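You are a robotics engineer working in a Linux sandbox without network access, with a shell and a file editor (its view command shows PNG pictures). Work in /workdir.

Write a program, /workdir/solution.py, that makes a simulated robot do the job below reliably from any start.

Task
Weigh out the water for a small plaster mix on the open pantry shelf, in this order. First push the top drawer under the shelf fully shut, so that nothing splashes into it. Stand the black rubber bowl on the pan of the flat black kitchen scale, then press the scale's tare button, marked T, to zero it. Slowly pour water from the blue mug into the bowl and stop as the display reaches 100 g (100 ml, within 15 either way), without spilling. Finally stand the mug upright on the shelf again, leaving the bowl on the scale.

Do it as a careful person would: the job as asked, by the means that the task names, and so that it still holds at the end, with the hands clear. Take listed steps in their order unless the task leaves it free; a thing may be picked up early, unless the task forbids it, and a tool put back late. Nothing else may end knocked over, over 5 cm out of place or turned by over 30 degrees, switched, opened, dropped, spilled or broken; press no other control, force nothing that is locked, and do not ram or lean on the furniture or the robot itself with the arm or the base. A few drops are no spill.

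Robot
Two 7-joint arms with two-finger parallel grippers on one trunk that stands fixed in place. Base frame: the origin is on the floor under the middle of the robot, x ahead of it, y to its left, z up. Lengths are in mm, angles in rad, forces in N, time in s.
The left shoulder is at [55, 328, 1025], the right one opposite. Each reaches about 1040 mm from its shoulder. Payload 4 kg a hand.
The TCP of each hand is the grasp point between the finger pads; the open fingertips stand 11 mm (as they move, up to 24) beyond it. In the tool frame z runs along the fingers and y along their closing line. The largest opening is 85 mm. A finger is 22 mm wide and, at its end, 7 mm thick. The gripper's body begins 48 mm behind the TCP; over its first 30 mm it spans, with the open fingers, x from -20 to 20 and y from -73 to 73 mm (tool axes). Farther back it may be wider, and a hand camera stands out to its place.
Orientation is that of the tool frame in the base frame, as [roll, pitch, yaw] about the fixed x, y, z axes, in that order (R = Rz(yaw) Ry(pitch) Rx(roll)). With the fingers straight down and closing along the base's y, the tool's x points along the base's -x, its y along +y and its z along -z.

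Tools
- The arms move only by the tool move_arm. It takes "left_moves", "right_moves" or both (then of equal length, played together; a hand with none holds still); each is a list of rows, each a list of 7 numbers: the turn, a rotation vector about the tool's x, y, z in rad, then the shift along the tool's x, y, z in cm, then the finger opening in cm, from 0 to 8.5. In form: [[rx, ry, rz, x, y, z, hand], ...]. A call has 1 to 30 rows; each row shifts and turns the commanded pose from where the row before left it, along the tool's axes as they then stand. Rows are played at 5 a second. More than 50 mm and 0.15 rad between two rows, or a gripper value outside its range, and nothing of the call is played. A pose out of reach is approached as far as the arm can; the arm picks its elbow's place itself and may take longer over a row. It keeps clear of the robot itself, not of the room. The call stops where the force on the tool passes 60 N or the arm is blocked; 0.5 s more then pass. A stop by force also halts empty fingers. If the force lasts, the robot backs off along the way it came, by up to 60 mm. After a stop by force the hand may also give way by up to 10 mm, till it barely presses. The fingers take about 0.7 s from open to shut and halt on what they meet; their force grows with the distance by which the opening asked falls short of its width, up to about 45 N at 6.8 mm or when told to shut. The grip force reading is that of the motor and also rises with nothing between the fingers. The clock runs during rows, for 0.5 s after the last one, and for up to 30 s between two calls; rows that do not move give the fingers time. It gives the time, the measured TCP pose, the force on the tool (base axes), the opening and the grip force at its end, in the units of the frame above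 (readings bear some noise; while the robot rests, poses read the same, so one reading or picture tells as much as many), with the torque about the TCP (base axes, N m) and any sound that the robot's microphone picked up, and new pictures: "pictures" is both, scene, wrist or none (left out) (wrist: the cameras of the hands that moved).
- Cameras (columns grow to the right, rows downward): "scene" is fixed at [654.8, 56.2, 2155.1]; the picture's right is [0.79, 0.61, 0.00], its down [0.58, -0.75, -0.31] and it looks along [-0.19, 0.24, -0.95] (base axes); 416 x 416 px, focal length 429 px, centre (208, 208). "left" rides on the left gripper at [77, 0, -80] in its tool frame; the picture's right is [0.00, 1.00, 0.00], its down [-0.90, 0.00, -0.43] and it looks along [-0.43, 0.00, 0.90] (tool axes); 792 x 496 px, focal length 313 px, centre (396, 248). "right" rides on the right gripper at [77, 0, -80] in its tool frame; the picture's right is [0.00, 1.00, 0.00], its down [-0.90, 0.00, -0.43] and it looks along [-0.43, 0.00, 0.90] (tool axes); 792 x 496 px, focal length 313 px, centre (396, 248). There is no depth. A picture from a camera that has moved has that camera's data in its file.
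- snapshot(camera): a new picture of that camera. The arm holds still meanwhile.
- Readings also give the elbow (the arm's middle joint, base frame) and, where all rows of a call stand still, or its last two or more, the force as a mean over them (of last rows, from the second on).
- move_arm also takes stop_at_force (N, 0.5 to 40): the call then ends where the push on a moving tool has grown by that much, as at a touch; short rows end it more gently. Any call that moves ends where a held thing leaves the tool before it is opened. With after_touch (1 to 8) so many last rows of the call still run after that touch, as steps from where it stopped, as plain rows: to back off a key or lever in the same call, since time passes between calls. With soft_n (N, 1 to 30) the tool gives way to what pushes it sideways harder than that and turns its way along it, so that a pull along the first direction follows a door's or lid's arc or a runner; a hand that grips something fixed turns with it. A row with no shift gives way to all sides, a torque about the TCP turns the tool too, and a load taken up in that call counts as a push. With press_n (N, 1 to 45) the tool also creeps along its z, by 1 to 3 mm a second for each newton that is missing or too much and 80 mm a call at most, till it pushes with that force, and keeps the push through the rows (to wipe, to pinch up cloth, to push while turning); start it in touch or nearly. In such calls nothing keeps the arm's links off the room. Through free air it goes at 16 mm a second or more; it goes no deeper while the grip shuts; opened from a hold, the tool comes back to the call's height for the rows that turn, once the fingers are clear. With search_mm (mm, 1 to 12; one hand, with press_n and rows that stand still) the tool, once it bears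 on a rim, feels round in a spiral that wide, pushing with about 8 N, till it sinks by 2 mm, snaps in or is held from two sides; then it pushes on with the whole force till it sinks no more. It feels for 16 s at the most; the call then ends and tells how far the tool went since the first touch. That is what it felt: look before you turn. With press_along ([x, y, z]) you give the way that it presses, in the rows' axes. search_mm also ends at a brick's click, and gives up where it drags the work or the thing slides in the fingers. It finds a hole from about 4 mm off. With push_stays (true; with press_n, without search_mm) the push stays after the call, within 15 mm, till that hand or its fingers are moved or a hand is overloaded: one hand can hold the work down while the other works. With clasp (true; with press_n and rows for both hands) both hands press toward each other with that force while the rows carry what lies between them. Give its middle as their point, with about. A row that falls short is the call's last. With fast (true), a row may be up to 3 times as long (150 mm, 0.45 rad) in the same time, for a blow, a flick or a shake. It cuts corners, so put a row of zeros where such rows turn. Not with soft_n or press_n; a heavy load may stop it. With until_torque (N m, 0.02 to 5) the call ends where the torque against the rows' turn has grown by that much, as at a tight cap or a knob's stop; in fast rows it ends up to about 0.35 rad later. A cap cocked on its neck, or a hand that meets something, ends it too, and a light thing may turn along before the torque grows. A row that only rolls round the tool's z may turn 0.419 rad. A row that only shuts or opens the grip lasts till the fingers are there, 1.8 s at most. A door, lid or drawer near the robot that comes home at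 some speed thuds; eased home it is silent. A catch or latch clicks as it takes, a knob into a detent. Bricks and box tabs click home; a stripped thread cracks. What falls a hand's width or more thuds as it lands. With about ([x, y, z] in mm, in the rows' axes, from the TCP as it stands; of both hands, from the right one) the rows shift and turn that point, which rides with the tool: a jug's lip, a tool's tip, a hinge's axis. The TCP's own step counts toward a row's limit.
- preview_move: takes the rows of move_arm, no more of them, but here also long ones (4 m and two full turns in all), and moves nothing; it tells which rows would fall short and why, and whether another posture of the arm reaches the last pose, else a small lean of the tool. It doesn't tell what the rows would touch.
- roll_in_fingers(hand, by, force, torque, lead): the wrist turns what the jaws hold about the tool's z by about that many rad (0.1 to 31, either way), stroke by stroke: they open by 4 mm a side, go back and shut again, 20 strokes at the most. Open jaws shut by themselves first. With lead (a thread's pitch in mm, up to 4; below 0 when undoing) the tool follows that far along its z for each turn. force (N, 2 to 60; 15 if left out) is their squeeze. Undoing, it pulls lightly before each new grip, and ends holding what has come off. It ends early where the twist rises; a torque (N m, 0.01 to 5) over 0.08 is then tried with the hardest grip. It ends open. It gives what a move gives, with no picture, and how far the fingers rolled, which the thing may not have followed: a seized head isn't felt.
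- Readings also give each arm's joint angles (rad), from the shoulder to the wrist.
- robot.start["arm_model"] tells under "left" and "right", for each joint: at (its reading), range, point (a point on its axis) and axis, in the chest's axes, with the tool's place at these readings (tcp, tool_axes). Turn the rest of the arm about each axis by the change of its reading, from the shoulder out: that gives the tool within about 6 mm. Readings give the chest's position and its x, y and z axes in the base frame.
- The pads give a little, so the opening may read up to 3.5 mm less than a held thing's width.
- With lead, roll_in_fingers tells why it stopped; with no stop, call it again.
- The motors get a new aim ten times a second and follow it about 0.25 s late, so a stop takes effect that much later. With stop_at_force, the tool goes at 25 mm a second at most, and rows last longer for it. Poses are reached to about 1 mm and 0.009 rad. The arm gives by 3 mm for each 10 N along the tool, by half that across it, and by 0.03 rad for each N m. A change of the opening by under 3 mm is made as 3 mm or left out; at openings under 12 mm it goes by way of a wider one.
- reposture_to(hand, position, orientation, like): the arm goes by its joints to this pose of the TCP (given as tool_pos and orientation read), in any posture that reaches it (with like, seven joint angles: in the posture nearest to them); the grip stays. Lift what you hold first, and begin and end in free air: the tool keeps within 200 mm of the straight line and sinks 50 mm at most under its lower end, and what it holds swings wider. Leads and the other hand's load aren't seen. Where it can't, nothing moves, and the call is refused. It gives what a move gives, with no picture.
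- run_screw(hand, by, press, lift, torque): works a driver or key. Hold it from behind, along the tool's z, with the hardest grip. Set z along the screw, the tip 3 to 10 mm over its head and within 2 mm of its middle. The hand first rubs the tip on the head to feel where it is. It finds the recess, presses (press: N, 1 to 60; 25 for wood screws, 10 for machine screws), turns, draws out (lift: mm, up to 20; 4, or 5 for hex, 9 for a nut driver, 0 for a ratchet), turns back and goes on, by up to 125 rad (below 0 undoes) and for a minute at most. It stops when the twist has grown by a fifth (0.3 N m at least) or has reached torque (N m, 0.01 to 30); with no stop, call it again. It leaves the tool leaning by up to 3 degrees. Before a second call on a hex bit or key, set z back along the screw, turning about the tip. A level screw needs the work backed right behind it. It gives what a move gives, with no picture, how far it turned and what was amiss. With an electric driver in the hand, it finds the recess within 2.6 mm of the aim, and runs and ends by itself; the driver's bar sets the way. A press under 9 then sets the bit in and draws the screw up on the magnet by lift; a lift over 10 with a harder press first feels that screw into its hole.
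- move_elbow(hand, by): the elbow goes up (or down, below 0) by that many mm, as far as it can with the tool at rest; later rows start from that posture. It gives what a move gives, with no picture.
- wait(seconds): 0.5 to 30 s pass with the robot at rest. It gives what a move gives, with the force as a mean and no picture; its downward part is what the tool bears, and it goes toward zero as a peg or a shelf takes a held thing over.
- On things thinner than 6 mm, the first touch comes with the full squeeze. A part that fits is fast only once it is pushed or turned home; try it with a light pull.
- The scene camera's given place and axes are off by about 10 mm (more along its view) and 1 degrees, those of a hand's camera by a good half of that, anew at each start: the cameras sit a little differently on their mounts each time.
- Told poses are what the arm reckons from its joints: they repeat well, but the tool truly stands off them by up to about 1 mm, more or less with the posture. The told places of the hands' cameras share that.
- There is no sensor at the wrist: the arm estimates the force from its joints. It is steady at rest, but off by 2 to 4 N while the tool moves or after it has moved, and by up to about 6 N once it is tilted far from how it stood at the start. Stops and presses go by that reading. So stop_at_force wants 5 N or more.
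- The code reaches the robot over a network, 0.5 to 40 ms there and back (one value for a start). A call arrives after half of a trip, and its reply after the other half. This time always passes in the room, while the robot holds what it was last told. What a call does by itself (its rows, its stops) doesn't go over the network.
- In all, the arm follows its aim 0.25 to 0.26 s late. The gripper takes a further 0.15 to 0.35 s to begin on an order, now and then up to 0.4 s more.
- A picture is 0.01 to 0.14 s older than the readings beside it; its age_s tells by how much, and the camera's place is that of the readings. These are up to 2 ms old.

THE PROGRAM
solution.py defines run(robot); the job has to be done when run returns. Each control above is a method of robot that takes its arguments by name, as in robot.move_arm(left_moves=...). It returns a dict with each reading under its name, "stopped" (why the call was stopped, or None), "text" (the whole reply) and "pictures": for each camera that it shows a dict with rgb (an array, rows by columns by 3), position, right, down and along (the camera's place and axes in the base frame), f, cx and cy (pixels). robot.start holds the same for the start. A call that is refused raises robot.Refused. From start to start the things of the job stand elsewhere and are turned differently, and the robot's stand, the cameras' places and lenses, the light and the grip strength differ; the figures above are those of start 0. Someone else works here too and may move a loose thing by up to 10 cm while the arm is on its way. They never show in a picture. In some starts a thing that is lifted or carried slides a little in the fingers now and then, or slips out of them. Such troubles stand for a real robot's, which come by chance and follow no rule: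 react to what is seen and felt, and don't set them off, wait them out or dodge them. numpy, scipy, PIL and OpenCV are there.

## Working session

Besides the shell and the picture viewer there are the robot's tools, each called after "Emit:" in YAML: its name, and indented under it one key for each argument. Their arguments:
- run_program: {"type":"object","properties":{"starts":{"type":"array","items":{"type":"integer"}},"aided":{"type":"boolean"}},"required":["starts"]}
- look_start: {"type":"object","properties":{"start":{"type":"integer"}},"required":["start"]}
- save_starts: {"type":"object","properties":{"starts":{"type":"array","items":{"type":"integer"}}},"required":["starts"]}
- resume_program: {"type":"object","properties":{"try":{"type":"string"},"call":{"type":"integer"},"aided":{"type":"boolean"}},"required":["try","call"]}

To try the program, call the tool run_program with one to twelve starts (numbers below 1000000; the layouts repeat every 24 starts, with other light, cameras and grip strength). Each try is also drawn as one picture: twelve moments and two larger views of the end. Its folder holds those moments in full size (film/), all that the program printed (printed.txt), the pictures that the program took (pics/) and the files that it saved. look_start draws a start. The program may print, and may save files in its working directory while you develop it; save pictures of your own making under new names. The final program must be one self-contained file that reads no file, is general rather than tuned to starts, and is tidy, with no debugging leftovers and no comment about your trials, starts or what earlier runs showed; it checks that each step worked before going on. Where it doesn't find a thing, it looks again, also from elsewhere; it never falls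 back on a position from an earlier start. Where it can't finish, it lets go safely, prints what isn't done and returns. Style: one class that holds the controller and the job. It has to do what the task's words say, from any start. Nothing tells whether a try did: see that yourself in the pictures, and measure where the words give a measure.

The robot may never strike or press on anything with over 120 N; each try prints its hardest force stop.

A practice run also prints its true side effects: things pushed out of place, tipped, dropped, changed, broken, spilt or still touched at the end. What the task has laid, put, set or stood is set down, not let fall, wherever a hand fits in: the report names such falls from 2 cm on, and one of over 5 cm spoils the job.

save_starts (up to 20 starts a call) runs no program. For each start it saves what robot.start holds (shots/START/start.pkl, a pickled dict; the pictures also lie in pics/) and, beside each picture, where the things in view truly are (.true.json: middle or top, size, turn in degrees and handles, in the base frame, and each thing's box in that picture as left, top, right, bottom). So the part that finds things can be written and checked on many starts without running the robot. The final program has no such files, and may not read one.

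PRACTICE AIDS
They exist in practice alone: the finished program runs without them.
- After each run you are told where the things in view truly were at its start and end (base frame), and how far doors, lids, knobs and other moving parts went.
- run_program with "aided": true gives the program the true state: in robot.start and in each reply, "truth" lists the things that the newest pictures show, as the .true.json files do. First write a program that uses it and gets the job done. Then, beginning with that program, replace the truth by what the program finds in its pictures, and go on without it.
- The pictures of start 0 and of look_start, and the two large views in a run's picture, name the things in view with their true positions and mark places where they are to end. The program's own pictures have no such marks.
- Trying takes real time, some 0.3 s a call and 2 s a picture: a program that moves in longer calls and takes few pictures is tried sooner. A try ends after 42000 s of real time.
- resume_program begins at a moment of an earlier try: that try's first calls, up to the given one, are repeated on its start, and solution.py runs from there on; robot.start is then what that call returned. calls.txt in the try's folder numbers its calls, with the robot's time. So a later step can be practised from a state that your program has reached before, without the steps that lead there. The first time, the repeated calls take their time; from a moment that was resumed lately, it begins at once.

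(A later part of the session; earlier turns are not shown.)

View /workdir/dev/m.png

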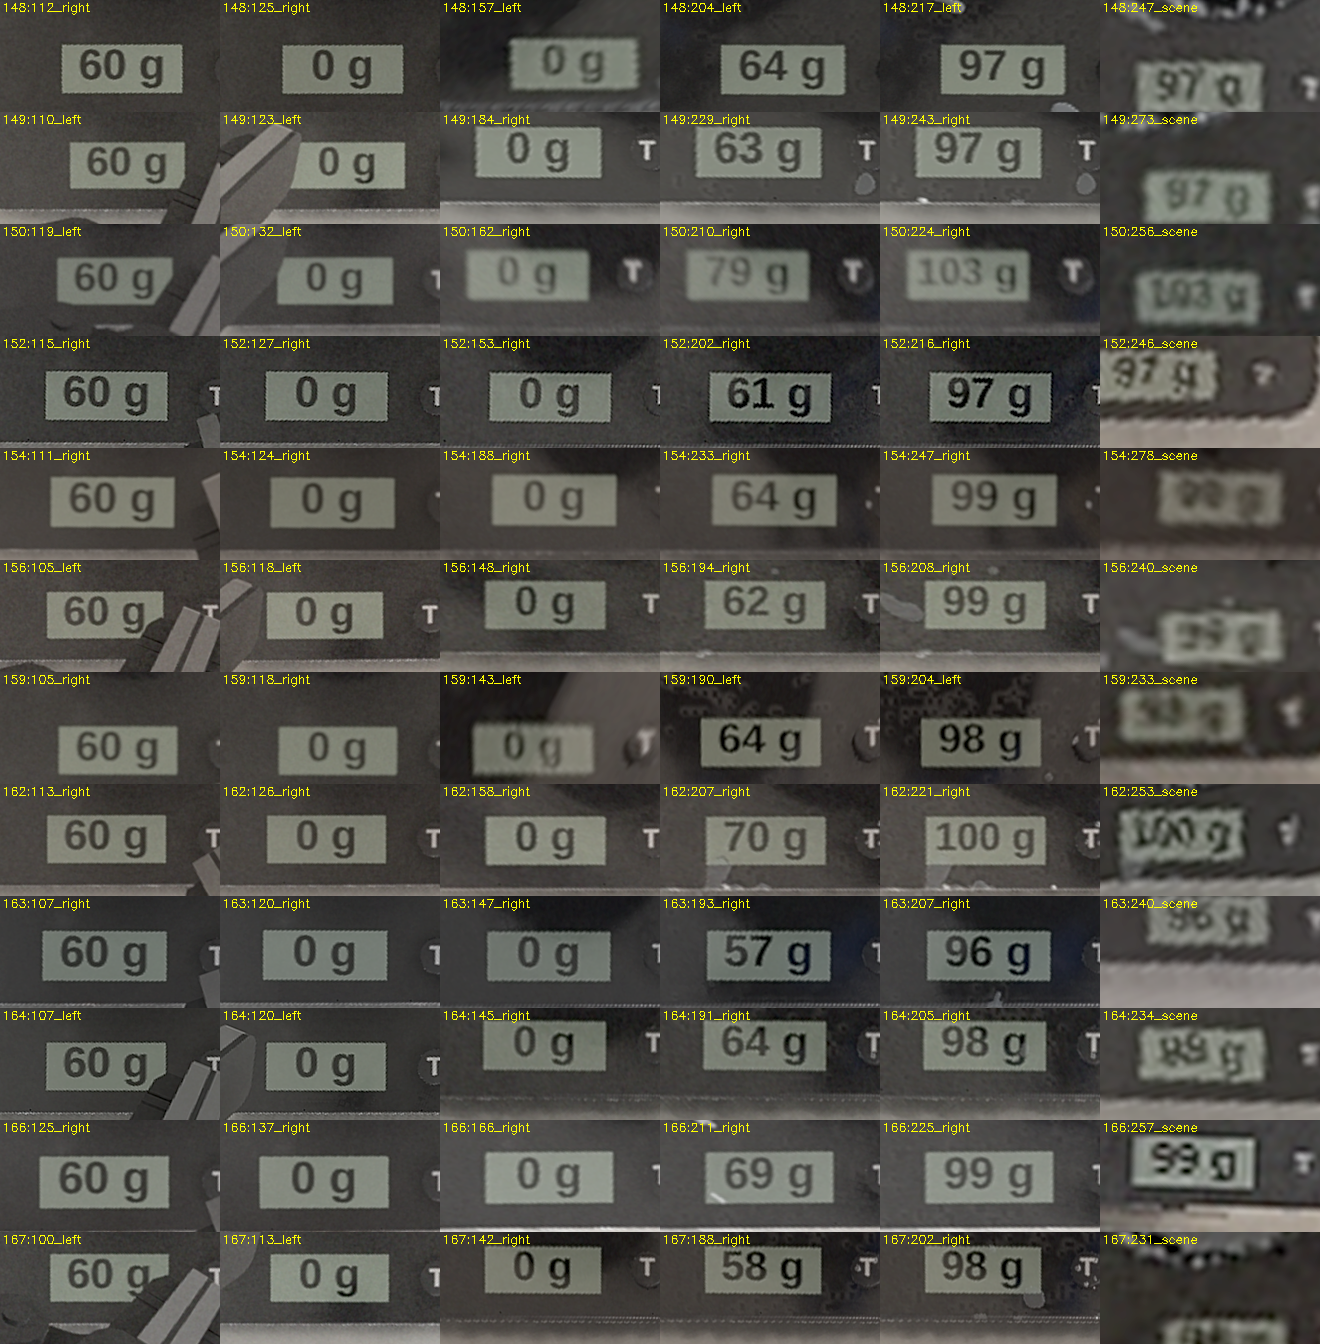

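View /workdir/dev/m2.png

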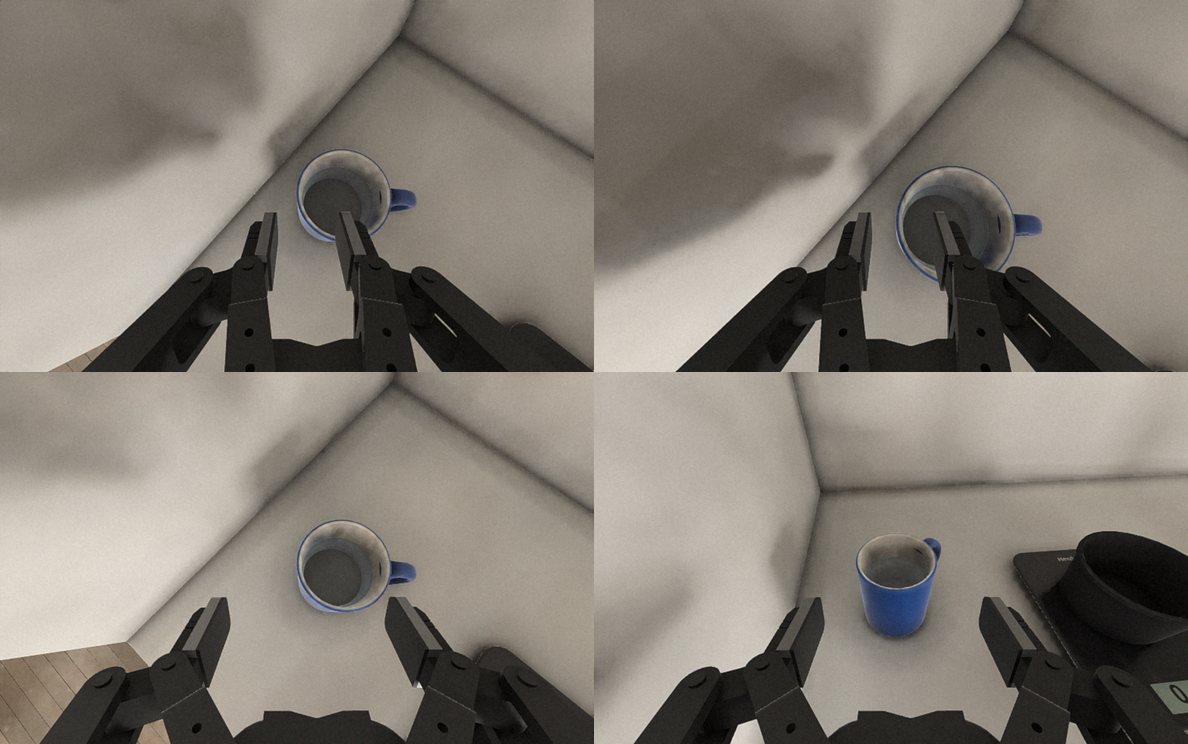

